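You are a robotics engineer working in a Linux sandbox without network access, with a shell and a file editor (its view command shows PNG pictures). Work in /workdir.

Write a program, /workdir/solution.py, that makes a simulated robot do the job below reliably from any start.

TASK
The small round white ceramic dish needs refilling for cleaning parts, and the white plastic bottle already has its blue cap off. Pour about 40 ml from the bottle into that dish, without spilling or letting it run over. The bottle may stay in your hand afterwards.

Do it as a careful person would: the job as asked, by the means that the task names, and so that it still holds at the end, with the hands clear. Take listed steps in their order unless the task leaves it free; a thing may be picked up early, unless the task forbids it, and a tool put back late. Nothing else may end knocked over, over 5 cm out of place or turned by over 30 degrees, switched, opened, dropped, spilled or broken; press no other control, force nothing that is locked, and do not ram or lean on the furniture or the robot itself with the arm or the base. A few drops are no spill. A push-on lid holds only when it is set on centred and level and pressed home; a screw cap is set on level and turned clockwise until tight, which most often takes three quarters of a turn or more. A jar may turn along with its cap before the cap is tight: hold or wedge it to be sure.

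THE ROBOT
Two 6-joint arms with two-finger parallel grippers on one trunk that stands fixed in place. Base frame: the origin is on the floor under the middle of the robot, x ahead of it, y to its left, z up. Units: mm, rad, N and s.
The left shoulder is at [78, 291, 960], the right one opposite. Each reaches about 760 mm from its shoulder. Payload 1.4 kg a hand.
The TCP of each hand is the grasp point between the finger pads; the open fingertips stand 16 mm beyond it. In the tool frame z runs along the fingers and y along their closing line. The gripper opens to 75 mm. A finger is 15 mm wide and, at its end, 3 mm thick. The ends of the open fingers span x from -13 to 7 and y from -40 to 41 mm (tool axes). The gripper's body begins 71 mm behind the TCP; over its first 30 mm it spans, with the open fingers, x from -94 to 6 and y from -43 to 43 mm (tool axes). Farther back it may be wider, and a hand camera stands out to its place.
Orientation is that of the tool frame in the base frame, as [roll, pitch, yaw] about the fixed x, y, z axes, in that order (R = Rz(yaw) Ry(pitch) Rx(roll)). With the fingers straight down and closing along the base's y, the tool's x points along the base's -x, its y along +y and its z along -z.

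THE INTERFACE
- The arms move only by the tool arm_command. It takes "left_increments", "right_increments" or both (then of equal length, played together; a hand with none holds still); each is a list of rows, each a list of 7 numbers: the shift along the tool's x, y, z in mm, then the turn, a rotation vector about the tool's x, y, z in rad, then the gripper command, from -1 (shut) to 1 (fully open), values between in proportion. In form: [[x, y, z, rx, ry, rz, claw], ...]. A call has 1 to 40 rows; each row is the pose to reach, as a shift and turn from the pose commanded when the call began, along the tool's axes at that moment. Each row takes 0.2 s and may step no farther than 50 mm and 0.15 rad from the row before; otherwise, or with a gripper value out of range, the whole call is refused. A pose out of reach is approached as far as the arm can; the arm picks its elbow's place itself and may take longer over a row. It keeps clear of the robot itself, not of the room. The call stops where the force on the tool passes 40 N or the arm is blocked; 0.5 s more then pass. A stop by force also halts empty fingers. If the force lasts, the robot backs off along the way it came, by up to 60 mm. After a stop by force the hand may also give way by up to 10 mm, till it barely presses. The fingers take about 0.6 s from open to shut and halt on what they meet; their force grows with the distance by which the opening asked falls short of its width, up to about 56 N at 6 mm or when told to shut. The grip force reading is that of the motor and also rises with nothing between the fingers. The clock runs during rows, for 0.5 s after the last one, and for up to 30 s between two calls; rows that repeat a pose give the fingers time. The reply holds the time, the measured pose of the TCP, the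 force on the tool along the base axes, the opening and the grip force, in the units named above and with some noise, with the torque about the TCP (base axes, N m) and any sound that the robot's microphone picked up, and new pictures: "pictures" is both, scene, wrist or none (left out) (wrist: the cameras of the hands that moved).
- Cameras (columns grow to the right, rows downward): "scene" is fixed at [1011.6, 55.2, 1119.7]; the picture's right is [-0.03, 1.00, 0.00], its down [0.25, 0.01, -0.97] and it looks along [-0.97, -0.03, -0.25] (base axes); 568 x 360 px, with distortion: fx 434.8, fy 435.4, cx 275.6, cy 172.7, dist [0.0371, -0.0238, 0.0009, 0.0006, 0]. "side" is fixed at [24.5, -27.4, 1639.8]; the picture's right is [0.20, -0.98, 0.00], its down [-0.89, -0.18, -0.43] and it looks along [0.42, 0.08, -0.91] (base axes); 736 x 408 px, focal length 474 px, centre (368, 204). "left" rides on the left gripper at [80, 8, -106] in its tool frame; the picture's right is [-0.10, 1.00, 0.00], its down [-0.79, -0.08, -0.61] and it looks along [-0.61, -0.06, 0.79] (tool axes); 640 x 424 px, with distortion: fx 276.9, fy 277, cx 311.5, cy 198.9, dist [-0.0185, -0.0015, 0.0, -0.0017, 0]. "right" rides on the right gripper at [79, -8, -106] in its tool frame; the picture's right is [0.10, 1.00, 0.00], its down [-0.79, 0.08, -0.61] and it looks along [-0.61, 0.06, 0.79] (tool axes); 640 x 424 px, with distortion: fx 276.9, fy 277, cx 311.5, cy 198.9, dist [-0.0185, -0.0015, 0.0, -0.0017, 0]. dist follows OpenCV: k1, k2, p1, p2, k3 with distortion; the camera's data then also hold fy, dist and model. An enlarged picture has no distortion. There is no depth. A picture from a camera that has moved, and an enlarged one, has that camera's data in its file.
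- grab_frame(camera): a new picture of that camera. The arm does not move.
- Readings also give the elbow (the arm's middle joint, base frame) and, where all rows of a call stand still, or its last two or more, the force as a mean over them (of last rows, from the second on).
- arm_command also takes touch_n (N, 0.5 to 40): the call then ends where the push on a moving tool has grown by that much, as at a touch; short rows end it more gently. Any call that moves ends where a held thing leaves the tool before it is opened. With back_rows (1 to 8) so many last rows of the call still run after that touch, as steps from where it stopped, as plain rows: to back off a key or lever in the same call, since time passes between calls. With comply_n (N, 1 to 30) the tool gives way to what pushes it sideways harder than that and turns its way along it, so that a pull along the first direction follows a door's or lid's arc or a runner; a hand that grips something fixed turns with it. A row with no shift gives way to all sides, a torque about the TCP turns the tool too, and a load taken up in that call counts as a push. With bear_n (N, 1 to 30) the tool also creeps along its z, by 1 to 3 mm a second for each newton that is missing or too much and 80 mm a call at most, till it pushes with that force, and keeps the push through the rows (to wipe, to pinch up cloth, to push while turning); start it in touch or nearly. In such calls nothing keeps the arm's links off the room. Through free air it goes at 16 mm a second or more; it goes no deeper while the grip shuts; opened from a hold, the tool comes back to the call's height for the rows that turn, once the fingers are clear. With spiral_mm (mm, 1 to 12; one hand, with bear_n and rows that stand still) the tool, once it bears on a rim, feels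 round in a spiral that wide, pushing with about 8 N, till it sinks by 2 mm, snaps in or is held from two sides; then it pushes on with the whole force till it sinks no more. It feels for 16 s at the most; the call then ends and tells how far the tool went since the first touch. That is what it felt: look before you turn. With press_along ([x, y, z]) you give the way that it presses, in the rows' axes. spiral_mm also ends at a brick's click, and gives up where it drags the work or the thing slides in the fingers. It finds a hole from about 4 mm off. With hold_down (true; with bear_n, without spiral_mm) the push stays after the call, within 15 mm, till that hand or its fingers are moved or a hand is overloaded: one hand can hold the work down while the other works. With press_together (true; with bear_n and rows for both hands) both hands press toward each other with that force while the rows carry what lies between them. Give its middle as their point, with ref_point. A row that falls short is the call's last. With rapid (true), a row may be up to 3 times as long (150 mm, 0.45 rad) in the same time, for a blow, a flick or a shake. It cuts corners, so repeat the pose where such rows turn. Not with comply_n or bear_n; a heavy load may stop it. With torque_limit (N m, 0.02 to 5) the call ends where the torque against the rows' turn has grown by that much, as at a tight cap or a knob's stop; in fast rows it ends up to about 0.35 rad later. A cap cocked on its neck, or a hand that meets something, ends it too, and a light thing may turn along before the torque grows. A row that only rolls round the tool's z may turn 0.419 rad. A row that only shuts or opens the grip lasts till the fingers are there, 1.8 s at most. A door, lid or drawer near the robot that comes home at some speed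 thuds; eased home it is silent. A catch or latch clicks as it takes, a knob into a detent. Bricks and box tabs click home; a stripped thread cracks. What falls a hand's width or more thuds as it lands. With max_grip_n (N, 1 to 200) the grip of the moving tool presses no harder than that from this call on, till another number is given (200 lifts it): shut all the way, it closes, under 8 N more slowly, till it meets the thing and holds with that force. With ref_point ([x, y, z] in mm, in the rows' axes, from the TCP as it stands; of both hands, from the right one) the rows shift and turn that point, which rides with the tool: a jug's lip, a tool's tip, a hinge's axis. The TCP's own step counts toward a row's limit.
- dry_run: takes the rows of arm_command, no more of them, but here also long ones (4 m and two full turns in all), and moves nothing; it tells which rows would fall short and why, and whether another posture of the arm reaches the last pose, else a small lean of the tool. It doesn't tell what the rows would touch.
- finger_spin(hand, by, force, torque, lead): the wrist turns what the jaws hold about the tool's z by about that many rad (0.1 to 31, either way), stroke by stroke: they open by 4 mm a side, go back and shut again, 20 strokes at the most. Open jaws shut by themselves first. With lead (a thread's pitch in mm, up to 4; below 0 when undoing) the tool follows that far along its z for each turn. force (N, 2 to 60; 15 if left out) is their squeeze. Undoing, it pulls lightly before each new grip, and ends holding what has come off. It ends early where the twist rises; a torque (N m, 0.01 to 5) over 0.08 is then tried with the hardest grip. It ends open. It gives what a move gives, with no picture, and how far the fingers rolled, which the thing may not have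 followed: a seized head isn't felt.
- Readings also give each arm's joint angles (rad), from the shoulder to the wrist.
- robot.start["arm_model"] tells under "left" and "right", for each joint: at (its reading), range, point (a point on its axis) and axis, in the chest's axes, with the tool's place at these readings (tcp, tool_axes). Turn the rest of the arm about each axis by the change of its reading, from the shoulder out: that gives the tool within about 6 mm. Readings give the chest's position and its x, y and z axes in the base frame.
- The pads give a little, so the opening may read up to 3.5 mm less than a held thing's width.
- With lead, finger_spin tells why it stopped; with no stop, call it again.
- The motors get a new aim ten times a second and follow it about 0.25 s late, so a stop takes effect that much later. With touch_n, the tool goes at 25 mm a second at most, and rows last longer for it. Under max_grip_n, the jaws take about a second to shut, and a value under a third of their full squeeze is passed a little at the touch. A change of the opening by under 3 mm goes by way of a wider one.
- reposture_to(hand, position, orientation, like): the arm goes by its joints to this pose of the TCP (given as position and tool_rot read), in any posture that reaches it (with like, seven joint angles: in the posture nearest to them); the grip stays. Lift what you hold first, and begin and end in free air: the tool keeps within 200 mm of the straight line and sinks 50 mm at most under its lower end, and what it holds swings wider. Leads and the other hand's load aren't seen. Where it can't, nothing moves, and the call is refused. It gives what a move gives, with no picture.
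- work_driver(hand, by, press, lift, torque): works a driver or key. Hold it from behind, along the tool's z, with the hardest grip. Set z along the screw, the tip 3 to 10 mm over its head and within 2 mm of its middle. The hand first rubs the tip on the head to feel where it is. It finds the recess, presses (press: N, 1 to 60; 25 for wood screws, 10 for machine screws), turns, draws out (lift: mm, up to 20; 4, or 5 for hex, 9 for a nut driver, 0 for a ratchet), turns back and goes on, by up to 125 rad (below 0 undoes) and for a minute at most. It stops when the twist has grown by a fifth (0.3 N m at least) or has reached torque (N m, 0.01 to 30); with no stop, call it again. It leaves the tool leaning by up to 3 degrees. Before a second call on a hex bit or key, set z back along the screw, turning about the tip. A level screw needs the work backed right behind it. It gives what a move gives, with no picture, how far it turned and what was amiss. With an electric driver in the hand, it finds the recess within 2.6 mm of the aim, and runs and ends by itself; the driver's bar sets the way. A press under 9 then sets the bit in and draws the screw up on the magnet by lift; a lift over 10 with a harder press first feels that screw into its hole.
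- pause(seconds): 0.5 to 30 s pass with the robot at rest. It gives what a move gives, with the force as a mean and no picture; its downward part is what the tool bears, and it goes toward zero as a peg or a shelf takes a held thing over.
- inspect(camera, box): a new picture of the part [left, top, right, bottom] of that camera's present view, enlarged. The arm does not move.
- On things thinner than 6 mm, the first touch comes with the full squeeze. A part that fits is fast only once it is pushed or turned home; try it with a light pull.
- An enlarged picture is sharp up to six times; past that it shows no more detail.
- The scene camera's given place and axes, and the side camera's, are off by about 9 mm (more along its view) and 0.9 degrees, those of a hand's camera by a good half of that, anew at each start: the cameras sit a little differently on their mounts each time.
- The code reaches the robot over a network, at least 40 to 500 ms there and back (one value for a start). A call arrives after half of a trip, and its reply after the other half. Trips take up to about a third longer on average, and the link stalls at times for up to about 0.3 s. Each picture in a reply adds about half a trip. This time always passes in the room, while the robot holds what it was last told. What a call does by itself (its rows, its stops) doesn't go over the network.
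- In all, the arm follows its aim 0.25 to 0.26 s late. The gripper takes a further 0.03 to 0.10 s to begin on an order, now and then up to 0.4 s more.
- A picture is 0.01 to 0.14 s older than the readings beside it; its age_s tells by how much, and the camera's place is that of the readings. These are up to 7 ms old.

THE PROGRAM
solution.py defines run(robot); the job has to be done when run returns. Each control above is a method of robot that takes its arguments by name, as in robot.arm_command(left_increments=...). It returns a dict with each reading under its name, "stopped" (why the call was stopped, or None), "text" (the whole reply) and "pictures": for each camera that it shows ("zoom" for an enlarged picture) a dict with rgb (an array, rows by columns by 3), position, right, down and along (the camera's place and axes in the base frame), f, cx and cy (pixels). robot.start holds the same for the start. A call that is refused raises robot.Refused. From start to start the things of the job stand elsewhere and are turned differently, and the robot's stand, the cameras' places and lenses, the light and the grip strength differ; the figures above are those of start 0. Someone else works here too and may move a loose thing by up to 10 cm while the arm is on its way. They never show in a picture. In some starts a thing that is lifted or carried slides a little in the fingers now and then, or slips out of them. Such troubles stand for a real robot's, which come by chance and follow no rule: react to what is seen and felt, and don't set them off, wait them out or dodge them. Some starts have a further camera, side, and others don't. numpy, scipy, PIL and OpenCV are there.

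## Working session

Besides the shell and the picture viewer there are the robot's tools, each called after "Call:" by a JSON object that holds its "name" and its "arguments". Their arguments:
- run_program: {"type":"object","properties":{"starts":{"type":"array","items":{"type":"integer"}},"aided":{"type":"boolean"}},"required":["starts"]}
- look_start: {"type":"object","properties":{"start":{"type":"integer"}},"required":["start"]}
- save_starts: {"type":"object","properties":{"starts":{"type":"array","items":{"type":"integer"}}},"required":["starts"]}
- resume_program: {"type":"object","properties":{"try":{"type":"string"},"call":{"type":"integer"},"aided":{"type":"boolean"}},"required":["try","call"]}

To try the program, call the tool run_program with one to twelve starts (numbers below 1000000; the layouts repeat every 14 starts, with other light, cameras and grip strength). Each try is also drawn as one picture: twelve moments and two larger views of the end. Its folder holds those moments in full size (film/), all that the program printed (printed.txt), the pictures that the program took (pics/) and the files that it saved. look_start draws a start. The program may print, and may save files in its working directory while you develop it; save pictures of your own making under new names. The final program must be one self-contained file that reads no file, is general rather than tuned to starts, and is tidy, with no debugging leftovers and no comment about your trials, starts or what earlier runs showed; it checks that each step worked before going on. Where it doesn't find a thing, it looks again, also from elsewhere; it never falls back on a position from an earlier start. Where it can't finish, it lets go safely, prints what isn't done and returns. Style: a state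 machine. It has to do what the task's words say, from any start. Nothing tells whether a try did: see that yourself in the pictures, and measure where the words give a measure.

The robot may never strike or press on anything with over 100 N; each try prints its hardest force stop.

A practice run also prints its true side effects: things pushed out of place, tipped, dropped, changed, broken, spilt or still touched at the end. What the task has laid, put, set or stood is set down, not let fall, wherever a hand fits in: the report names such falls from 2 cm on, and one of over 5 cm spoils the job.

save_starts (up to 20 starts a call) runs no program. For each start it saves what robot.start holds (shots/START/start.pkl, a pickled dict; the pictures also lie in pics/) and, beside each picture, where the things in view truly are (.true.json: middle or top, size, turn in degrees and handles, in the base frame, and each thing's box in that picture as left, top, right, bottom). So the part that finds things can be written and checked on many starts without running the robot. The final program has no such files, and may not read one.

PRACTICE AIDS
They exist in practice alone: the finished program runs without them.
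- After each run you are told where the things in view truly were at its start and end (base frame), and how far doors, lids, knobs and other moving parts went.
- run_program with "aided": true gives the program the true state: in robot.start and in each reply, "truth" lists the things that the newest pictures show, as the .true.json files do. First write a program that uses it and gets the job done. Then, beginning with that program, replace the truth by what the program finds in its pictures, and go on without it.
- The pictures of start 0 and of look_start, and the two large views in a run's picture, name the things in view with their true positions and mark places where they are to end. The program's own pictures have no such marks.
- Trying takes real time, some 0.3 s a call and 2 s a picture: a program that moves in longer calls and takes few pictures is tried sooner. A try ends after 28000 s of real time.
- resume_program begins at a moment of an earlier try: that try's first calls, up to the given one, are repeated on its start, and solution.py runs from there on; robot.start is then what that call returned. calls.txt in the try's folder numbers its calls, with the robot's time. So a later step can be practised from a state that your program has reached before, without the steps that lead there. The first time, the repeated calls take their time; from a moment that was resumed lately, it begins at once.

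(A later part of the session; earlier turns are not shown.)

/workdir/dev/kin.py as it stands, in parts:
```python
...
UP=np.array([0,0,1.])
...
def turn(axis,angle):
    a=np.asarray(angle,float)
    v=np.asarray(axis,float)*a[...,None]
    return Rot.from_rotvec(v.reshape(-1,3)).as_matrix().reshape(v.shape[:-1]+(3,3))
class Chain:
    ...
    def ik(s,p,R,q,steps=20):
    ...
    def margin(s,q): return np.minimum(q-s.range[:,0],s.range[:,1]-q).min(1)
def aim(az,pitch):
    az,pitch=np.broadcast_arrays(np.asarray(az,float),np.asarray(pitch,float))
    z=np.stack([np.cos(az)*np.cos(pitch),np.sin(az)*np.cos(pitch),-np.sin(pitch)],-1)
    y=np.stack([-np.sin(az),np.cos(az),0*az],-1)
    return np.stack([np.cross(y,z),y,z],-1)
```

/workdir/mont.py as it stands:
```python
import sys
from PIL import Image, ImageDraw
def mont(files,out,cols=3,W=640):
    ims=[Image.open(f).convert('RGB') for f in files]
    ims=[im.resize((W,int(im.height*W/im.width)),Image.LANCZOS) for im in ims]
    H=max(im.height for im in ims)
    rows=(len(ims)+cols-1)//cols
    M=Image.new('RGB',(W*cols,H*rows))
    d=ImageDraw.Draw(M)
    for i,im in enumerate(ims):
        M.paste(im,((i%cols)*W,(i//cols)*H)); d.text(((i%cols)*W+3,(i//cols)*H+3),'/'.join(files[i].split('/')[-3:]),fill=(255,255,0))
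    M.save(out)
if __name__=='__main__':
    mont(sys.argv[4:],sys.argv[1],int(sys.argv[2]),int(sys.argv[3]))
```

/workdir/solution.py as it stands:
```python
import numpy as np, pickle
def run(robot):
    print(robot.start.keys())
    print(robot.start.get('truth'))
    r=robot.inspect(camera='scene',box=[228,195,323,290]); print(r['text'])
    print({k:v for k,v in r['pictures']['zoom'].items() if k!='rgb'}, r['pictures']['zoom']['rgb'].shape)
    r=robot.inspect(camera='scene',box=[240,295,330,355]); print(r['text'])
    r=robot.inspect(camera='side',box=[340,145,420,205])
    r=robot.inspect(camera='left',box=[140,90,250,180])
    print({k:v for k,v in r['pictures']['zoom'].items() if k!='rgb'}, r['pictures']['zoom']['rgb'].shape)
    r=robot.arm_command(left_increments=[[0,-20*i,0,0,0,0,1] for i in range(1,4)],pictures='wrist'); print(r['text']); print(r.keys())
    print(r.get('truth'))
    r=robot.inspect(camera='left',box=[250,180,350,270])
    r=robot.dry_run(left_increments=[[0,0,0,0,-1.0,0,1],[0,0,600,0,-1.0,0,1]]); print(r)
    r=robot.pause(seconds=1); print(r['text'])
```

```bash
cd /workdir; cat > dev/explore2.py <<'E'
import sys; sys.path.insert(0,'dev')
from kin import *
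import pickle,json
np.set_printoptions(suppress=True,precision=2,linewidth=200)
al=np.radians(float(sys.argv[1]))
for i,hand in [(0,'left'),(6,'right'),(6,'left'),(8,'right'),(8,'left'),(2,'left')]:
    s=pickle.load(open(f'shots/{i}/start.pkl','rb'))
    t=json.load(open(f'shots/{i}/pics/000_scene.true.json'))['things']
    B=np.array(t[0]['centre']);D=np.array(t[1]['centre'])
    ch=Chain(s,hand)
    az0=np.arctan2(*(D-ch.point[0])[1::-1])
    psis=np.arange(-150,151,15); phis=np.arange(-90,91,15)
    PS,PH=[np.radians(x.ravel()) for x in np.meshgrid(psis,phis)]
    PS=PS+az0
    h=np.stack([np.cos(PS),np.sin(PS),0*PS],1); ax=np.cross(UP,h)
    q=np.tile([ch.at[0],.5,2,-.2,1.57,0],(len(PS),1)); mg=np.full(len(PS),9.); 
    for k,th in enumerate(np.radians(np.arange(100,39,-10))):
        T=turn(ax,th); R=T@aim(PS-PH,al)
        lip=np.array([D[0],D[1],850+max(0,60-np.degrees(th))*1.5])-5*h
        p=lip-(T@(UP*58+11*h)[...,None])[...,0]
        q,e=ch.ik(p,R,q,60 if k==0 else 10)
        mg=np.minimum(mg,np.where(e<.01,ch.margin(q),-1))
    print('layout',i,hand,int(np.linalg.norm((D-ch.point[0])[:2])));print('    ',''.join('%5d'%x for x in psis))
    for ph,row in zip(phis,mg.reshape(len(phis),-1)): print('%4d'%ph,''.join('%5.2f'%x if x>0 else '    .' for x in row))
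E
python3 dev/explore2.py 30
```

```text
layout 0 left 501
      -150 -135 -120 -105  -90  -75  -60  -45  -30  -15    0   15   30   45   60   75   90  105  120  135  150
 -90     .    .    .    .    .    .    .    .    .    .    .    .    .    .    .    .    .    .    .    .    .
 -75  0.10 0.16 0.16 0.19 0.28 0.44 0.22 0.11    .    .    .    .    .    .    .    .    .    .    .    .    .
 -60     .    . 0.10 0.23 0.40 0.52 0.34 0.14    .    .    .    .    .    .    .    .    .    .    .    .    .
 -45     .    . 0.03 0.23 0.49 0.59 0.51    .    .    .    .    .    .    .    .    .    .    .    .    .    .
 -30     .    .    . 0.25 0.58 0.69 0.25    .    .    .    .    .    .    .    .    .    .    .    .    .    .
 -15     .    .    . 0.28 0.56 0.27    .    .    .    .    .    .    .    .    .    .    .    .    .    .    .
   0     .    .    .    . 0.11    .    .    .    .    .    .    .    .    .    .    . 0.11    .    .    .    .
  15     .    .    .    .    .    .    .    .    .    .    .    .    .    .    . 0.27 0.56 0.28    .    .    .
  30     .    .    .    .    .    .    .    .    .    .    .    .    .    . 0.25 0.69 0.58 0.25    .    .    .
  45     .    .    .    .    .    .    .    .    .    .    .    .    .    . 0.51 0.59 0.49 0.23 0.03    .    .
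  60     .    .    .    .    .    .    .    .    .    .    .    .    . 0.14 0.34 0.52 0.40 0.23 0.10    .    .
  75     .    .    .    .    .    .    .    .    .    .    .    .    . 0.11 0.22 0.44 0.28 0.19 0.16 0.16 0.10
  90     .    .    .    .    .    .    .    .    .    .    .    .    .    .    .    .    .    .    .    .    .
layout 6 right 636
      -150 -135 -120 -105  -90  -75  -60  -45  -30  -15    0   15   30   45   60   75   90  105  120  135  150
 -90  0.41 0.34 0.31 0.31 0.27 0.22 0.09    .    .    .    .    .    .    .    .    .    .    .    .    .    .
 -75     . 0.16 0.21 0.26 0.31 0.41 0.28    .    .    .    .    .    .    .    .    .    .    .    .    .    .
 -60     .    . 0.10 0.22 0.38 0.56    .    .    .    .    .    .    .    .    .    .    .    .    .    .    .
 -45     .    .    . 0.21 0.45    .    .    .    .    .    .    .    .    .    .    .    .    .    .    .    .
 -30     .    .    .    .    .    .    .    .    .    .    .    .    .    .    .    .    .    .    .    .    .
 -15     .    .    .    .    .    .    .    .    .    .    .    .    .    .    .    .    .    .    .    .    .
   0     .    .    .    .    .    .    .    .    .    .    .    .    .    .    .    .    .    .    .    .    .
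  15     .    .    .    .    .    .    .    .    .    .    .    .    .    .    .    .    .    .    .    .    .
  30     .    .    .    .    .    .    .    .    .    .    .    .    .    .    .    .    .    .    .    .    .
  45     .    .    .    .    .    .    .    .    .    .    .    .    .    .    .    . 0.45 0.21    .    .    .
  60     .    .    .    .    .    .    .    .    .    .    .    .    .    .    . 0.56 0.38 0.22 0.10    .    .
  75     .    .    .    .    .    .    .    .    .    .    .    .    .    . 0.28 0.41 0.31 0.26 0.21 0.16    .
  90     .    .    .    .    .    .    .    .    .    .    .    .    .    . 0.09 0.22 0.27 0.31 0.31 0.34 0.41
layout 6 left 608
      -150 -135 -120 -105  -90  -75  -60  -45  -30  -15    0   15   30   45   60   75   90  105  120  135  150
 -90  0.28 0.23 0.20 0.20 0.24 0.22 0.08    .    .    .    .    .    .    .    .    .    .    .    .    .    .
 -75  0.11 0.16 0.21 0.26 0.32 0.41 0.27    .    .    .    .    .    .    .    .    .    .    .    .    .    .
 -60     .    . 0.10 0.22 0.38 0.55 0.36    .    .    .    .    .    .    .    .    .    .    .    .    .    .
 -45     .    . 0.02 0.21 0.46 0.61    .    .    .    .    .    .    .    .    .    .    .    .    .    .    .
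 -30     .    .    .    . 0.50    .    .    .    .    .    .    .    .    .    .    .    .    .    .    .    .
 -15     .    .    .    .    .    .    .    .    .    .    .    .    .    .    .    .    .    .    .    .    .
   0     .    .    .    .    .    .    .    .    .    .    .    .    .    .    .    .    .    .    .    .    .
  15     .    .    .    .    .    .    .    .    .    .    .    .    .    .    .    .    .    .    .    .    .
  30     .    .    .    .    .    .    .    .    .    .    .    .    .    .    .    . 0.50    .    .    .    .
  45     .    .    .    .    .    .    .    .    .    .    .    .    .    .    . 0.61 0.46 0.21 0.02    .    .
  60     .    .    .    .    .    .    .    .    .    .    .    .    .    . 0.36 0.55 0.38 0.22 0.10    .    .
  75     .    .    .    .    .    .    .    .    .    .    .    .    .    . 0.27 0.41 0.32 0.26 0.21 0.16 0.11
  90     .    .    .    .    .    .    .    .    .    .    .    .    .    . 0.08 0.22 0.24 0.20 0.20 0.23 0.28
layout 8 right 323
      -150 -135 -120 -105  -90  -75  -60  -45  -30  -15    0   15   30   45   60   75   90  105  120  135  150
 -90     .    .    .    .    .    .    .    .    .    .    .    .    .    .    .    .    .    .    .    .    .
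 -75     .    .    .    .    . 0.03 0.11 0.16    .    .    .    .    .    .    .    .    .    .    .    .    .
 -60     .    .    . 0.10 0.24 0.29 0.31 0.39 0.03    .    .    .    .    .    .    .    .    .    .    .    .
 -45     .    . 0.05 0.26 0.40 0.41 0.42 0.44 0.13    .    .    .    .    .    .    .    .    .    .    .    .
 -30     .    . 0.04 0.35 0.59 0.58 0.54 0.36 0.14    .    .    .    .    .    .    .    .    .    .    .    .
 -15     .    .    . 0.19 0.48 0.70 0.45 0.25 0.09    .    .    .    .    . 0.02 0.14 0.10    .    .    .    .
   0     .    .    . 0.02 0.27 0.42 0.24 0.10 0.01    .    .    . 0.01 0.10 0.24 0.42 0.27 0.02    .    .    .
  15     .    .    .    . 0.10 0.14 0.02    .    .    .    .    . 0.09 0.25 0.45 0.70 0.48 0.19    .    .    .
  30     .    .    .    .    .    .    .    .    .    .    .    . 0.14 0.36 0.54 0.58 0.59 0.35 0.04    .    .
  45     .    .    .    .    .    .    .    .    .    .    .    . 0.13 0.44 0.42 0.41 0.40 0.26 0.05    .    .
  60     .    .    .    .    .    .    .    .    .    .    .    . 0.03 0.39 0.31 0.29 0.24 0.10    .    .    .
  75     .    .    .    .    .    .    .    .    .    .    .    .    . 0.16 0.11 0.03    .    .    .    .    .
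  90     .    .    .    .    .    .    .    .    .    .    .    .    .    .    .    .    .    .    .    .    .
layout 8 left 600
      -150 -135 -120 -105  -90  -75  -60  -45  -30  -15    0   15   30   45   60   75   90  105  120  135  150
 -90  0.25 0.20 0.17 0.17 0.21 0.22 0.08    .    .    .    .    .    .    .    .    .    .    .    .    .    .
 -75  0.11 0.16 0.21 0.26 0.32 0.41 0.26    .    .    .    .    .    .    .    .    .    .    .    .    .    .
 -60     .    . 0.10 0.22 0.38 0.55 0.36    .    .    .    .    .    .    .    .    .    .    .    .    .    .
 -45     .    . 0.02 0.21 0.46 0.61    .    .    .    .    .    .    .    .    .    .    .    .    .    .    .
 -30     .    .    .    . 0.54    .    .    .    .    .    .    .    .    .    .    .    .    .    .    .    .
 -15     .    .    .    .    .    .    .    .    .    .    .    .    .    .    .    .    .    .    .    .    .
   0     .    .    .    .    .    .    .    .    .    .    .    .    .    .    .    .    .    .    .    .    .
  15     .    .    .    .    .    .    .    .    .    .    .    .    .    .    .    .    .    .    .    .    .
  30     .    .    .    .    .    .    .    .    .    .    .    .    .    .    .    . 0.54    .    .    .    .
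  45     .    .    .    .    .    .    .    .    .    .    .    .    .    .    . 0.61 0.46 0.21 0.02    .    .
  60     .    .    .    .    .    .    .    .    .    .    .    .    .    . 0.36 0.55 0.38 0.22 0.10    .    .
  75     .    .    .    .    .    .    .    .    .    .    .    .    .    . 0.26 0.41 0.32 0.26 0.21 0.16 0.11
  90     .    .    .    .    .    .    .    .    .    .    .    .    .    . 0.08 0.22 0.21 0.17 0.17 0.20 0.25
layout 2 left 570
      -150 -135 -120 -105  -90  -75  -60  -45  -30  -15    0   15   30   45   60   75   90  105  120  135  150
 -90  0.14 0.08 0.06 0.06 0.10 0.14 0.07    .    .    .    .    .    .    .    .    .    .    .    .    .    .
 -75  0.11 0.16 0.21 0.26 0.32 0.42 0.25    .    .    .    .    .    .    .    .    .    .    .    .    .    .
 -60     .    . 0.10 0.23 0.39 0.54 0.35    .    .    .    .    .    .    .    .    .    .    .    .    .    .
 -45     .    . 0.02 0.22 0.47 0.60    .    .    .    .    .    .    .    .    .    .    .    .    .    .    .
 -30     .    .    . 0.24 0.55 0.45    .    .    .    .    .    .    .    .    .    .    .    .    .    .    .
 -15     .    .    .    .    .    .    .    .    .    .    .    .    .    .    .    .    .    .    .    .    .
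   0     .    .    .    .    .    .    .    .    .    .    .    .    .    .    .    .    .    .    .    .    .
  15     .    .    .    .    .    .    .    .    .    .    .    .    .    .    .    .    .    .    .    .    .
  30     .    .    .    .    .    .    .    .    .    .    .    .    .    .    . 0.45 0.55 0.24    .    .    .
  45     .    .    .    .    .    .    .    .    .    .    .    .    .    .    . 0.60 0.47 0.22 0.02    .    .
  60     .    .    .    .    .    .    .    .    .    .    .    .    .    . 0.35 0.54 0.39 0.23 0.10    .    .
  75     .    .    .    .    .    .    .    .    .    .    .    .    .    . 0.25 0.42 0.32 0.26 0.21 0.16 0.11
  90     .    .    .    .    .    .    .    .    .    .    .    .    .    . 0.07 0.14 0.10 0.06 0.06 0.08 0.14
```

```bash
cd /workdir; cat > dev/arm0.py <<'E'
np.set_printoptions(suppress=True,precision=2,linewidth=200)
def rv(R): return Rot.from_matrix(R).as_rotvec()
class Arm:
    def __init__(s,robot,hand):
        s.robot=robot; s.hand=hand; s.chain=Chain(robot.start,hand); s.grip=1.
        s.read(robot.start); s.cp,s.cR=s.p.copy(),s.R.copy()
    def read(s,r):
        s.r=r; s.p=np.array(r[s.hand+'_position']); s.R=Rot.from_euler('xyz',r[s.hand+'_tool_rot']).as_matrix()
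        s.q=np.array(r[s.hand+'_joint angles'])[s.chain.used]
    def play(s,poses,**kw):
        for i in range(0,len(poses),40):
            part=poses[i:i+40]
            rows=[[*map(float,s.cR.T@(p-s.cp)),*map(float,rv(s.cR.T@R)),float(s.grip)] for p,R in part]
            r=s.robot.arm_command(**{s.hand+'_increments':rows},**kw); s.read(r)
            s.cp,s.cR=part[-1]
            if r['stopped']: print('STOPPED',r['stopped']); s.cp,s.cR=s.p,s.R; break
        return r
    def line(s,p,R,mm=30,rad=.1,hold=1,**kw):
        w=rv(R@s.cR.T); n=int(max(1,np.ceil(np.linalg.norm(p-s.cp)/mm),np.ceil(np.linalg.norm(w)/rad)))
        poses=[(s.cp+(p-s.cp)*t,Rot.from_rotvec(w*t).as_matrix()@s.cR) for t in np.arange(1,n+1)/n]
        r=s.play(poses+poses[-1:]*hold,**kw)
        print(s.hand,'t',r['time'],'goal',p,'err',s.p-p,np.degrees(rv(s.R@R.T)),'q',s.q,'F',r[s.hand+'_contact_force'],r[s.hand+'_opening'],r[s.hand+'_gripper_force'])
        return r
def project(pic,P):
    X=(np.asarray(P,float)-pic['position'])@np.array([pic['right'],pic['down'],pic['along']]).T
    return X[...,:2]/X[...,2:]*pic['f']+[pic['cx'],pic['cy']]
def zoom(robot,cam,pic,P,size):
    u=project(pic,P); h=size/2*pic['f']/np.linalg.norm(P-pic['position']); H,W=pic['rgb'].shape[:2]; w=h*W/H
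    return robot.inspect(camera=cam,box=[int(max(0,u[0]-w)),int(max(0,u[1]-h)),int(min(W,u[0]+w)),int(min(H,u[1]+h))])
def truth(r,name): 
    return [t for t in r['truth'] if t['name']==name][0]
E
cat > dev/t1.py <<'E'
def run(robot):
    B=np.array(truth(robot.start,'alcohol bottle')['centre']); D=np.array(truth(robot.start,'cleaning dish')['centre'])
    L=Arm(robot,'left'); O=Arm(robot,'right')
    al=np.radians(35)
    az=np.arctan2(*(D-O.chain.point[0])[1::-1]); el=np.radians(43)
    R=aim(az,el+np.radians(20)); C=D-350*aim(az,el)[:,2]
    r=O.line(C-R@[79,-8,-106],R,pictures='wrist'); opic=r['pictures']['right']
    zoom(robot,'right',opic,D+15*UP,140)
    az=np.arctan2(*(B-L.chain.point[0])[1::-1]); R=aim(az,al)
    G=np.array([B[0],B[1],846.])+aim(az,0)[:,2]*5
    r=L.line(G-R[:,2]*110+UP*60,R,pictures='wrist')
    r=L.line(G-R[:,2]*70,R,pictures='both')
    L.line(L.cp+(G-R[:,2]*70-L.p),R)
    r=L.line(L.cp+R[:,2]*70,R,mm=15,pictures='both')
    L.grip=-1
    r=L.line(L.cp,R,hold=6,max_grip_n=30,pictures='both'); print(r['truth'][0])
    hold=L.R.T@(np.array(truth(r,'alcohol bottle')['centre'])-L.p); print('hold',hold)
    r=L.line(L.cp+UP*50,R,mm=12,pictures='both'); print(r['truth'][0])
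    psi=np.arctan2(*(D-L.chain.point[0])[1::-1])-np.radians(80); phi=np.radians(-50)
    h=aim(psi,0)[:,2]; ax=np.cross(UP,h)
    def pose(th):
        T=turn(ax,np.radians(th)); R=T@aim(psi-phi,al)
        lip=np.array([D[0],D[1],max(850,780+12+123*np.cos(np.radians(th))+11*np.sin(np.radians(th)))])-h*(5+max(0,60-th))
        return lip-T@(UP*62+11*h)-R@hold,R
    p,R=pose(0); L.line(np.array([p[0],p[1],L.cp[2]]),R,mm=15)
    for th in [20,40,50]: L.line(*pose(th),rad=.05,hold=0)
    spic=robot.start['pictures']['scene']
    for th in [55,60,65,70,74,78,82,86,90]:
        r=L.line(*pose(th),rad=.02,hold=8)
        r=zoom(robot,'right',opic,D+25*UP,140)
        r=zoom(robot,'scene',spic,D+25*UP,140)
        print(th,truth(r,'alcohol bottle'),truth(r,'cleaning dish'))
    robot.grab_frame(camera='left');robot.grab_frame(camera='right')
    for th in [70,50,20,0]: L.line(*pose(th),rad=.08,hold=0)
    r=zoom(robot,'right',opic,D,90)
    r=zoom(robot,'scene',spic,D,90)
    print(r['truth'])
E
cat dev/kin.py dev/arm0.py dev/t1.py > solution.py
```

```text
(no output)
```

Call:
{"name": "run_program", "arguments": {"starts": [4], "aided": true}}

```text
start 4: the program ran to its end; ended at 56 s after 47 calls; force stops 0; side effects: none; picture: runs/003_start4/film.png
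truly, at the start (base frame, mm): alcohol bottle middle [475.0, 56.0, 841.0], turned 21.0 degrees; cleaning dish middle [461.0, -67.0, 794.0], turned 8.0 degrees; alcohol bottle cap middle [400.0, 120.0, 787.0], turned 90.0 degrees; orange right-turning propeller middle [611.0, -142.0, 783.0], turned -134.0 degrees
truly, at the end (base frame, mm): alcohol bottle middle [501.0, -2.0, 843.0], turned -25.0 degrees; cleaning dish middle [461.0, -67.0, 794.0], turned 8.0 degrees; orange left-turning propeller middle [626.0, 0.0, 783.0], turned -171.0 degrees; alcohol bottle cap middle [400.0, 120.0, 787.0], turned 90.0 degrees; orange right-turning propeller middle [611.0, -142.0, 783.0], turned -134.0 degrees; green left-turning propeller middle [715.0, -92.0, 783.0], turned 152.0 degrees; capacitor middle [621.0, -251.0, 790.0], turned -170.0 degrees; white parts tray middle [776.0, 124.0, 797.0], turned 92.0 degrees; spare battery connector middle [663.0, -253.0, 784.0], turned 131.0 degrees; purple battery plug middle [689.0, -251.0, 784.0], turned 96.0 degrees; beeper switch middle [818.0, 36.0, 854.0], turned to -16.0 degrees (shut -16.0, open 16.0); transmitter model wheel middle [828.0, -22.0, 847.0], turned to -0.0 degrees (shut 0.0, open 360.0); purple standoff middle [705.0, -254.0, 783.0], turned 90.0 degrees; arm switch middle [824.0, -80.0, 854.0], turned to -16.0 degrees (shut -16.0, open 16.0); drone transmitter middle [844.0, -21.0, 799.0], turned 93.0 degrees; red screwdriver middle [751.0, 213.0, 792.0], turned 175.0 degrees
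truly, parts that move: transmitter model wheel turns from 0 (shut) to 360 (open) degrees: -0 at the start, -0 to -0 on the way, -0 at the end; beeper switch turns from -16 (shut) to 16 (open) degrees: -16 at the start, -16 to -16 on the way, -16 at the end; arm switch turns from -16 (shut) to 16 (open) degrees: -16 at the start, -16 to -16 on the way, -16 at the end; roll stick turns from 0 (shut) to 22 (open) degrees: -0 at the start, -0 to -0 on the way, -0 at the end
], 'size': [44.0, 44.0, 123.0], 'yaw': -25.0, 'tilt': 15, 'foot_top_z': [777.0, 910.0]}, {'name': 'cleaning dish', 'centre': [461.0, -67.0, 794.0], 'size': [72.0, 70.0, 28.0], 'yaw': 8.0, 'tilt': 0, 'foot_top_z': [780.0, 808.0]}, {'name': 'orange left-turning propeller', 'centre': [626.0, 0.0, 783.0], 'size': [101.0, 111.0, 7.0], 'yaw': -171.0, 'tilt': 0, 'foot_top_z': [780.0, 787.0]}, {'name': 'alcohol bottle cap', 'centre': [400.0, 120.0, 787.0], 'size': [28.0, 28.0, 14.0], 'yaw': 90.0, 'tilt': 0, 'foot_top_z': [780.0, 794.0]}, {'name': 'orange right-turning propeller', 'centre': [611.0, -142.0, 783.0], 'size': [101.0, 111.0, 7.0], 'yaw': -134.0, 'tilt': 0, 'foot_top_z': [780.0, 787.0]}, {'name': 'green left-turning propeller', 'centre': [715.0, -92.0, 783.0], 'size': [101.0, 111.0, 7.0], 'yaw': 152.0, 'tilt': 0, 'foot_top_z': [780.0, 787.0]}, {'name': 'capacitor', 'centre': [621.0, -251.0, 790.0], 'size': [10.0, 10.0, 20.0], 'yaw': -170.0, 'tilt': 0, 'foot_top_z': [780.0, 800.0]}, {'name': 'white parts tray', 'centre': [776.0, 124.0, 797.0], 'size': [56.0, 90.0, 34.0], 'yaw': 92.0, 'tilt': 0, 'foot_top_z': [780.0, 814.0]}, {'name': 'spare battery connector', 'centre': [663.0, -253.0, 784.0], 'size': [8.0, 16.0, 16.0], 'yaw': 131.0, 'tilt': 90, 'foot_top_z': [780.0, 788.0]}, {'name': 'purple battery plug',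 'centre': [689.0, -251.0, 784.0], 'size': [8.0, 16.0, 24.0], 'yaw': 96.0, 'tilt': 90, 'foot_top_z': [780.0, 788.0]}, {'name': 'beeper switch', 'centre': [818.0, 36.0, 854.0], 'handles': [[820.0, 36.0, 856.0]], 'moves': 'turns', 'axis': [0.05, -1.0, 0.0], 'pivot': [812.0, 36.0, 846.0], 'now': -16.0, 'shut_open': [-16.0, 16.0]}, {'name': 'transmitter model wheel', 'centre': [828.0, -22.0, 847.0], 'moves': 'turns', 'axis': [-0.41, -0.02, -0.91], 'pivot': [826.0, -22.0, 843.0], 'now': -0.0, 'shut_open': [0.0, 360.0]}, {'name': 'purple standoff', 'centre': [705.0, -254.0, 783.0], 'size': [25.0, 6.0, 5.0], 'yaw': 90.0, 'tilt': 0, 'foot_top_z': [780.0, 785.0]}, {'name': 'arm switch', 'centre': [824.0, -80.0, 854.0], 'handles': [[826.0, -80.0, 856.0]], 'moves': 'turns', 'axis': [0.05, -1.0, 0.0], 'pivot': [818.0, -80.0, 846.0], 'now': -16.0, 'shut_open': [-16.0, 16.0]}, {'name': 'drone transmitter', 'centre': [844.0, -21.0, 799.0], 'size': [170.0, 109.0, 67.0], 'yaw': 93.0, 'tilt': 24, 'foot_top_z': [746.0, 852.0]}, {'name': 'red screwdriver', 'centre': [751.0, 213.0, 792.0], 'size': [139.0, 27.0, 23.0], 'yaw': 175.0, 'tilt': 0, 'foot_top_z': [780.0, 803.0]}]
```

```bash
cd /workdir; cut -c1-230 runs/003_start4/printed.txt; ls runs/003_start4/pics | grep png | tr '\n' ' '
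```

```text
right t 2.2 goal [ 338.13 -129.14  974.12] err [ 0.97  0.44 -0.02] [-0.28  0.32 -0.31] q [ 0.55 -0.05  1.92  0.81  1.59  0.03] F [2.4, 1.7, 0.9] 75.1 0.1
left t 5.5 goal [401.63  99.14 969.09] err [ 0.67 -0.84  1.61] [-0.1   0.06  0.4 ] q [ 0.53 -0.13  2.25  0.06  1.58  0.01] F [1.1, -1.8, 1.6] 75.1 0.1
left t 7.0 goal [429.88  82.53 886.15] err [ 1.52 -1.53  6.15] [-0.39 -0.44  0.4 ] q [ 0.53  0.15  2.33 -0.31  1.58  0.01] F [-0.5, 0.6, 2.8] 75.1 0.0
left t 8.2 goal [428.36  84.06 880.  ] err [ 1.24 -1.36  5.8 ] [-0.36 -0.26  0.36] q [ 0.53  0.16  2.35 -0.33  1.58  0.01] F [-0.5, -0.6, 2.2] 75.1 0.1
left t 10.0 goal [477.79  54.99 839.85] err [-5.09  1.01  1.45] [0.04 0.44 0.19] q [ 0.53  0.45  2.17 -0.43  1.57  0.01] F [-2.2, 2.0, 1.4] 75.1 0.0
left t 13.6 goal [477.79  54.99 839.85] err [-2.69  0.21  3.35] [-0.3   0.04  0.16] q [ 0.53  0.45  2.16 -0.43  1.57  0.01] F [-2.4, 1.4, 1.2] 42.8 28.3
{'name': 'alcohol bottle', 'centre': [477.0, 59.0, 842.0], 'size': [44.0, 44.0, 123.0], 'yaw': 19.0, 'tilt': 1, 'foot_top_z': [780.0, 904.0]}
hold [1.13 4.25 0.45]
left t 15.6 goal [477.79  54.99 889.85] err [ -6.89   4.11 -14.85] [0.76 1.88 0.17] q [ 0.53  0.35  2.11 -0.25  1.57  0.01] F [2.8, -2.6, -3.8] 42.7 27.5
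{'name': 'alcohol bottle', 'centre': [472.0, 62.0, 872.0], 'size': [44.0, 44.0, 123.0], 'yaw': 19.0, 'tilt': 2, 'foot_top_z': [810.0, 935.0]}
left t 18.2 goal [497.83  -4.42 889.85] err [-3.93  1.22 -1.55] [0.5  0.67 0.36] q [ 0.46  0.59  1.65  0.13  0.95 -0.53] F [-5.7, 0.1, -1.8] 42.7 27.3
left t 20.2 goal [498.02  -4.13 856.78] err [-0.12  1.93  2.22] [-0.13  0.69  0.12] q [ 0.56  0.62  1.65  0.16  1.26 -0.71] F [1.0, 0.0, 1.5] 42.7 27.8
left t 22.2 goal [496.4   -6.68 851.57] err [-3.    3.38 -2.67] [0.19 1.03 0.2 ] q [ 0.68  0.65  1.64  0.19  1.6  -0.84] F [-2.4, 2.4, 0.1] 42.7 27.5
left t 23.6 goal [494.55  -9.58 846.19] err [-4.25  2.78 -1.89] [-0.08  1.31  0.39] q [ 0.75  0.68  1.62  0.2   1.77 -0.9 ] F [0.3, 0.0, -1.2] 42.7 27.4
left t 26.9 goal [493.32 -11.51 842.87] err [-3.22  3.31 -3.17] [-0.13  1.23  0.07] q [ 0.78  0.71  1.61  0.18  1.86 -0.93] F [-1.8, 2.8, 0.1] 42.7 27.4
55 {'name': 'alcohol bottle', 'centre': [490.0, -5.0, 832.0], 'size': [44.0, 44.0, 123.0], 'yaw': -28.0, 'tilt': 53, 'foot_top_z': [776.0, 889.0]} {'name': 'cleaning dish', 'centre': [461.0, -67.0, 794.0], 'size': [72.0, 70.0, 28.
left t 30.5 goal [491.87 -13.8  839.17] err [-2.17  2.9  -1.87] [-0.33  0.98  0.31] q [ 0.81  0.74  1.6   0.17  1.95 -0.95] F [-1.3, 2.6, 1.5] 42.7 27.9
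60 {'name': 'alcohol bottle', 'centre': [490.0, -7.0, 829.0], 'size': [44.0, 44.0, 123.0], 'yaw': -28.0, 'tilt': 58, 'foot_top_z': [775.0, 883.0]} {'name': 'cleaning dish', 'centre': [461.0, -67.0, 794.0], 'size': [72.0, 70.0, 28.
left t 34.1 goal [492.87 -12.22 835.11] err [-2.97  2.02 -0.31] [-0.5   1.15 -0.03] q [ 0.83  0.77  1.6   0.16  2.02 -0.99] F [-2.9, 5.0, 0.3] 42.7 27.6
65 {'name': 'alcohol bottle', 'centre': [490.0, -7.0, 826.0], 'size': [44.0, 44.0, 123.0], 'yaw': -29.0, 'tilt': 62, 'foot_top_z': [776.0, 876.0]} {'name': 'cleaning dish', 'centre': [461.0, -67.0, 794.0], 'size': [72.0, 70.0, 28.
left t 37.7 goal [493.63 -11.03 836.31] err [-1.53  1.03 -1.51] [-0.72  0.96  0.1 ] q [ 0.84  0.8   1.58  0.14  2.1  -1.03] F [-0.4, 1.3, 0.7] 42.7 27.5
70 {'name': 'alcohol bottle', 'centre': [493.0, -7.0, 825.0], 'size': [44.0, 44.0, 123.0], 'yaw': -30.0, 'tilt': 67, 'foot_top_z': [779.0, 872.0]} {'name': 'cleaning dish', 'centre': [461.0, -67.0, 794.0], 'size': [72.0, 70.0, 28.
left t 41.1 goal [494.06 -10.34 840.51] err [-1.66  1.64 -3.11] [-0.47  0.98 -0.12] q [ 0.86  0.81  1.58  0.14  2.16 -1.07] F [-1.1, 1.5, 1.0] 42.7 27.2
74 {'name': 'alcohol bottle', 'centre': [494.0, -5.0, 827.0], 'size': [44.0, 44.0, 123.0], 'yaw': -31.0, 'tilt': 72, 'foot_top_z': [784.0, 870.0]} {'name': 'cleaning dish', 'centre': [461.0, -67.0, 794.0], 'size': [72.0, 70.0, 28.
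left t 43.0 goal [494.34  -9.91 844.76] err [-2.04  1.41 -6.56] [-3.57  2.99 -0.12] q [ 0.86  0.81  1.58  0.14  2.16 -1.07] F [-1.2, 2.3, 1.1] 42.7 27.5
78 {'name': 'alcohol bottle', 'centre': [494.0, -5.0, 828.0], 'size': [44.0, 44.0, 123.0], 'yaw': -31.0, 'tilt': 72, 'foot_top_z': [785.0, 870.0]} {'name': 'cleaning dish', 'centre': [461.0, -67.0, 794.0], 'size': [72.0, 70.0, 28.
left t 44.6 goal [494.46  -9.73 849.03] err [ -2.16   1.13 -10.83] [-6.83  5.07 -0.1 ] q [ 0.86  0.81  1.58  0.14  2.16 -1.07] F [-2.2, 3.5, 1.1] 42.7 27.1
82 {'name': 'alcohol bottle', 'centre': [494.0, -5.0, 828.0], 'size': [44.0, 44.0, 123.0], 'yaw': -31.0, 'tilt': 72, 'foot_top_z': [785.0, 870.0]} {'name': 'cleaning dish', 'centre': [461.0, -67.0, 794.0], 'size': [72.0, 70.0, 28.
left t 46.2 goal [494.41  -9.79 853.31] err [ -2.11   1.19 -15.11] [-10.2    7.22  -0.08] q [ 0.86  0.81  1.58  0.14  2.16 -1.07] F [-1.5, 3.6, 0.9] 42.7 27.6
86 {'name': 'alcohol bottle', 'centre': [494.0, -5.0, 828.0], 'size': [44.0, 44.0, 123.0], 'yaw': -31.0, 'tilt': 72, 'foot_top_z': [785.0, 870.0]} {'name': 'cleaning dish', 'centre': [461.0, -67.0, 794.0], 'size': [72.0, 70.0, 28.
left t 47.8 goal [494.21 -10.11 857.57] err [ -1.91   1.41 -19.47] [-13.57   9.38  -0.17] q [ 0.86  0.81  1.58  0.14  2.16 -1.07] F [-1.3, 2.2, 0.5] 42.7 27.3
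90 {'name': 'alcohol bottle', 'centre': [494.0, -5.0, 828.0], 'size': [44.0, 44.0, 123.0], 'yaw': -31.0, 'tilt': 72, 'foot_top_z': [785.0, 870.0]} {'name': 'cleaning dish', 'centre': [461.0, -67.0, 794.0], 'size': [72.0, 70.0, 28.
left t 50.3 goal [493.63 -11.03 836.31] err [ 8.27 -2.07  0.59] [-12.07   4.84   0.69] q [ 0.79  0.75  1.6   0.1   1.92 -0.95] F [4.2, -4.4, 1.6] 42.7 27.3
left t 51.9 goal [494.55  -9.58 846.19] err [13.65 -4.72 -2.59] [-13.28   4.37   0.11] q [ 0.67  0.68  1.65  0.07  1.56 -0.82] F [1.8, -1.5, 1.7] 42.6 26.2
left t 53.9 goal [498.02  -4.13 856.78] err [  2.18  -0.57 -14.38] [-12.97   7.59  -0.06] q [ 0.48  0.68  1.7   0.    1.02 -0.59] F [-0.9, -0.1, 3.6] 42.6 26.7
left t 55.7 goal [497.83  -4.42 854.18] err [  3.37  -2.28 -12.58] [-13.01   7.46   0.17] q [ 0.39  0.76  1.72 -0.23  0.71 -0.34] F [-2.9, 0.3, 2.9] 42.6 26.9
[{'name': 'alcohol bottle', 'centre': [501.0, -2.0, 843.0], 'size': [44.0, 44.0, 123.0], 'yaw': -25.0, 'tilt': 15, 'foot_top_z': [777.0, 910.0]}, {'name': 'cleaning dish', 'centre': [461.0, -67.0, 794.0], 'size': [72.0, 70.0, 28.0
000_left.png 000_right.png 000_scene.png 000_side.png 001_right.png 002_zoom.png 003_left.png 005_left.png 005_scene.png 007_left.png 007_scene.png 008_left.png 008_scene.png 009_left.png 009_scene.png 016_zoom.png 017_zoom.png 020_zoom.png 021_zoom.png 023_zoom.png 024_zoom.png 027_zoom.png 028_zoom.png 030_zoom.png 031_zoom.png 034_zoom.png 035_zoom.png 037_zoom.png 038_zoom.png 040_zoom.png 041_zoom.png 043_zoom.png 044_zoom.png 046_left.png 047_right.png 053_zoom.png 054_zoom.png 
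```

View /workdir/runs/003_start4/film.png

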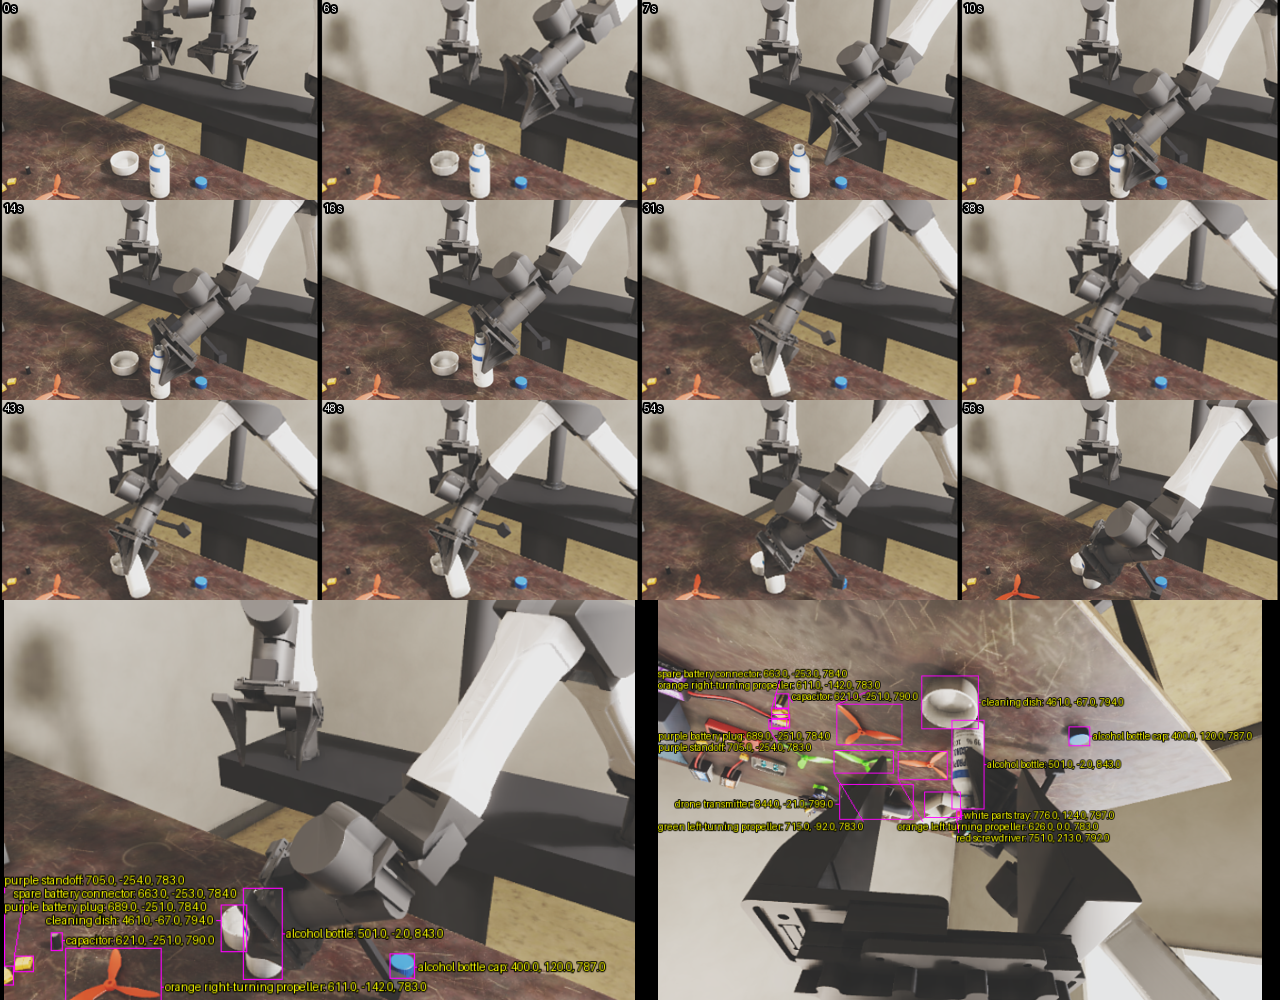

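```bash
cd /workdir; P=runs/003_start4/pics; python3 mont.py /tmp/a.png 3 640 $P/001_right.png $P/003_left.png $P/005_left.png $P/008_left.png $P/046_left.png $P/047_right.png $P/023_zoom.png $P/043_zoom.png $P/053_zoom.png; sed -n 24,36p runs/003_start4/calls.txt
```

```text
24 38.0 s inspect
25 41.1 s arm_command
26 41.3 s inspect
27 41.5 s inspect
28 43.0 s arm_command
29 43.1 s inspect
30 43.3 s inspect
31 44.6 s arm_command
32 44.7 s inspect
33 44.9 s inspect
34 46.2 s arm_command
35 46.3 s inspect
36 46.5 s inspect
```

View /tmp/a.png

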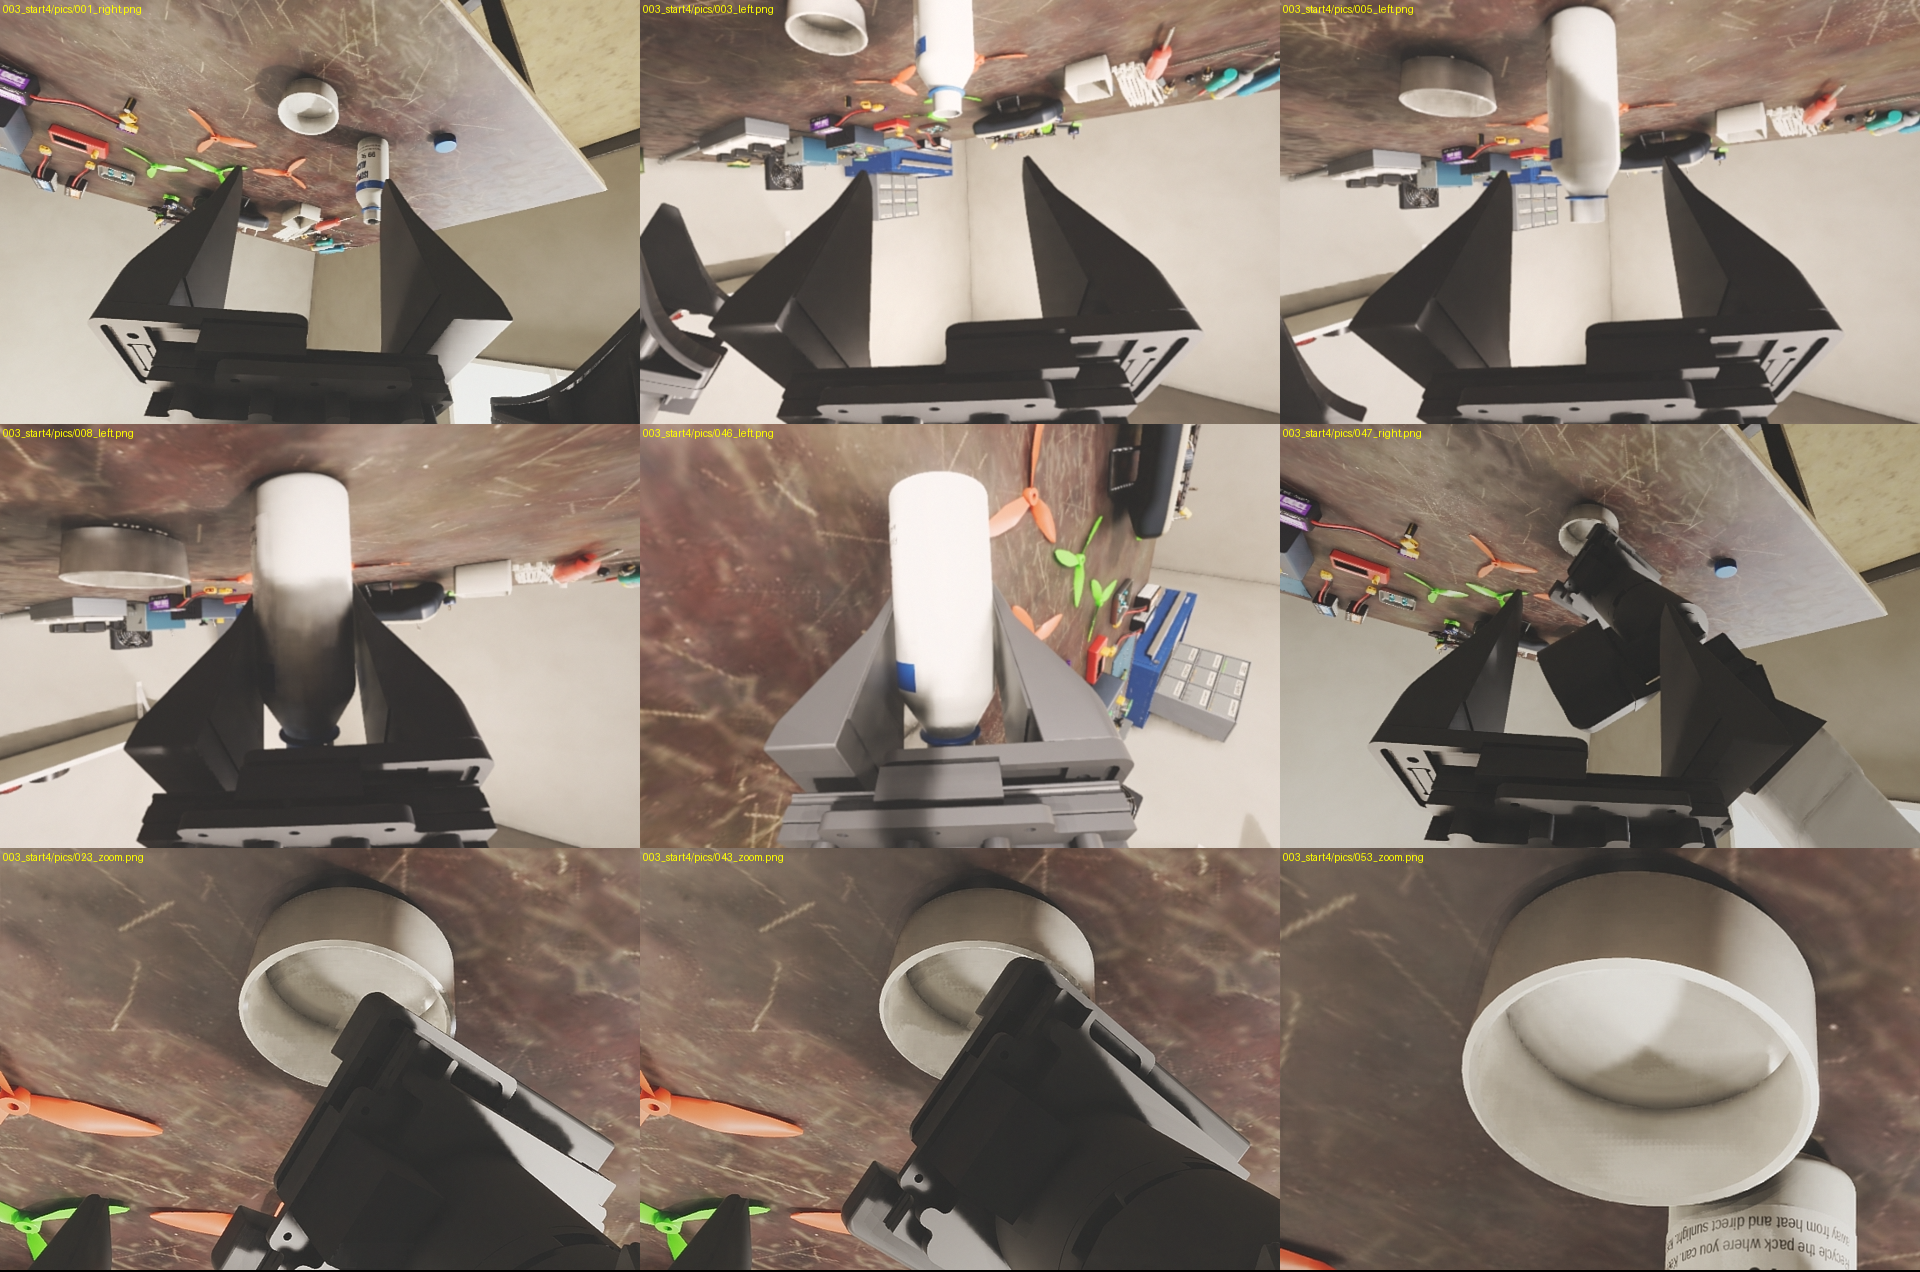

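```bash
cd /workdir; cat > solution.py <<'E'
def run(robot):
    print(robot.start['text']); print(list(robot.start))
    r=robot.dry_run(left_increments=[[0,0,0,0.05,0,-0.05,-1]]); print(r['text'])
    r=robot.dry_run(left_increments=[[0,0,0,-0.05,0,0.05,-1]]); print(r['text'])
E
```

```text
(no output)
```

Call:
{"name": "resume_program", "arguments": {"try": "runs/003_start4", "call": 28}}

```text
start 4: the program ran to its end; ended at 43 s after 2 calls; force stops 0; side effects: none; picture: runs/004_start4/film.png
truly, at the start (base frame, mm): alcohol bottle middle [475.0, 56.0, 841.0], turned 21.0 degrees; cleaning dish middle [461.0, -67.0, 794.0], turned 8.0 degrees; alcohol bottle cap middle [400.0, 120.0, 787.0], turned 90.0 degrees; orange right-turning propeller middle [611.0, -142.0, 783.0], turned -134.0 degrees
truly, at the end (base frame, mm): alcohol bottle middle [494.0, -4.0, 828.0], turned -31.0 degrees; cleaning dish middle [461.0, -67.0, 794.0], turned 8.0 degrees; orange left-turning propeller middle [626.0, 0.0, 783.0], turned -171.0 degrees; alcohol bottle cap middle [400.0, 120.0, 787.0], turned 90.0 degrees; orange right-turning propeller middle [611.0, -142.0, 783.0], turned -134.0 degrees; green left-turning propeller middle [715.0, -92.0, 783.0], turned 152.0 degrees; capacitor middle [621.0, -251.0, 790.0], turned -170.0 degrees; white parts tray middle [776.0, 124.0, 797.0], turned 92.0 degrees; spare battery connector middle [663.0, -253.0, 784.0], turned 131.0 degrees; purple battery plug middle [689.0, -251.0, 784.0], turned 96.0 degrees; purple standoff middle [705.0, -254.0, 783.0], turned 90.0 degrees; drone transmitter middle [844.0, -21.0, 799.0], turned 93.0 degrees; red screwdriver middle [751.0, 213.0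, 792.0], turned 175.0 degrees; battery lead middle [676.0, -311.0, 790.0]; battery lead middle [683.0, -311.0, 790.0]; green right-turning propeller middle [797.0, -187.0, 783.0], turned 115.0 degrees
truly, parts that move: transmitter model wheel turns from 0 (shut) to 360 (open) degrees: -0 at the start, -0 to -0 on the way, -0 at the end
time: 42.7
left_position: [492.8, -7.4, 838.1]
left_tool_rot: [2.32, -0.126, 1.461]
left_contact_force: [-2.0, 3.3, 0.8]
left_moment: [-0.04, 0.0, 0.04]
left_opening: 42.3
left_gripper_force: 26.8
left_joint angles: [0.857, 0.81, 0.0, 1.574, 0.14, 2.166, -1.073]
left_elbow: [196.3, 139.3, 1141.6]
left hand out of reach, approached as far as the arm can: row 4 (row 4: the arm would meet the other arm; short by 4.0 mm and 0.07 rad)
right_position: [338.7, -129.9, 973.0]
right_tool_rot: [-3.14, 0.462, -2.621]
right_contact_force: [1.4, 1.5, 0.4]
right_moment: [-0.03, 0.03, -0.04]
right_opening: 75.1
right_gripper_force: 0.0
right_joint angles: [0.553, -0.049, 0.0, 1.923, 0.806, 1.587, 0.028]
right_elbow: [64.6, -297.7, 1224.7]
left joints allow a turn about the tool's z of: [0.873, 0.0]
chest position: [0.0, -0.0, 960.0]
chest axes: [[1.0, 0.0, 0.0], [0.0, 1.0, 0.0], [0.0, 0.0, 1.0]]
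['stopped', 'text', 'time', 'left_position', 'left_tool_rot', 'left_contact_force', 'left_moment', 'left_opening', 'left_gripper_force', 'left_joint angles', 'left_elbow', 'left hand out of reach, approached as far as the arm can', 'right_position', 'right_tool_rot', 'right_contact_force', 'right_moment', 'right_opening', 'right_gripper_force', 'right_joint angles', 'right_elbow', "left joints allow a turn about the tool's z of", 'chest position', 'chest axes', 'pictures', 'arm_model']
left hand would fall short: row 1 (row 1: the arm would meet the other arm; short by 0.0 mm and 0.07 rad; no clear posture reaches the last pose from here; it does with the tool turned by [-0.017, -0.262, -0.017] rad about the base axes)
every row is in reach
```

```bash
cd /workdir; python3 - <<'E'
s=open('dev/arm0.py').read()
s=s.replace("            if r['stopped']:","            for k in r:\n                if 'reach' in k: print('SHORT',k,r[k])\n            if r['stopped']:")
open('dev/arm0.py','w').write(s)
s=open('dev/t1.py').read()
s=s.replace("""az=np.arctan2(*(D-O.chain.point[0])[1::-1]); el=np.radians(43)
    R=aim(az,el+np.radians(20)); C=D-350*aim(az,el)[:,2]
    r=O.line""","""az=np.radians(112); el=np.radians(38)
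    R=aim(az-np.radians(25),el+np.radians(18)); C=D-340*aim(az,el)[:,2]
    O.line(np.array([400,-250,1000.]),aim(.5,1.3))
    r=O.line""").replace("max(850,780+12+","max(855,780+20+").replace("    print(r['truth'])\n","").replace("[55,60,65,70,74,78,82,86,90]","[55,65,70,74,78,82,86,90]").replace("print(th,truth(r,'alcohol bottle'),truth(r,'cleaning dish'))","print(th,truth(r,'alcohol bottle'),[l for l in r['text'].split('\\n')][1:])")
open('dev/t1.py','w').write(s)
E
cat dev/kin.py dev/arm0.py dev/t1.py > solution.py
```

```text
(no output)
```

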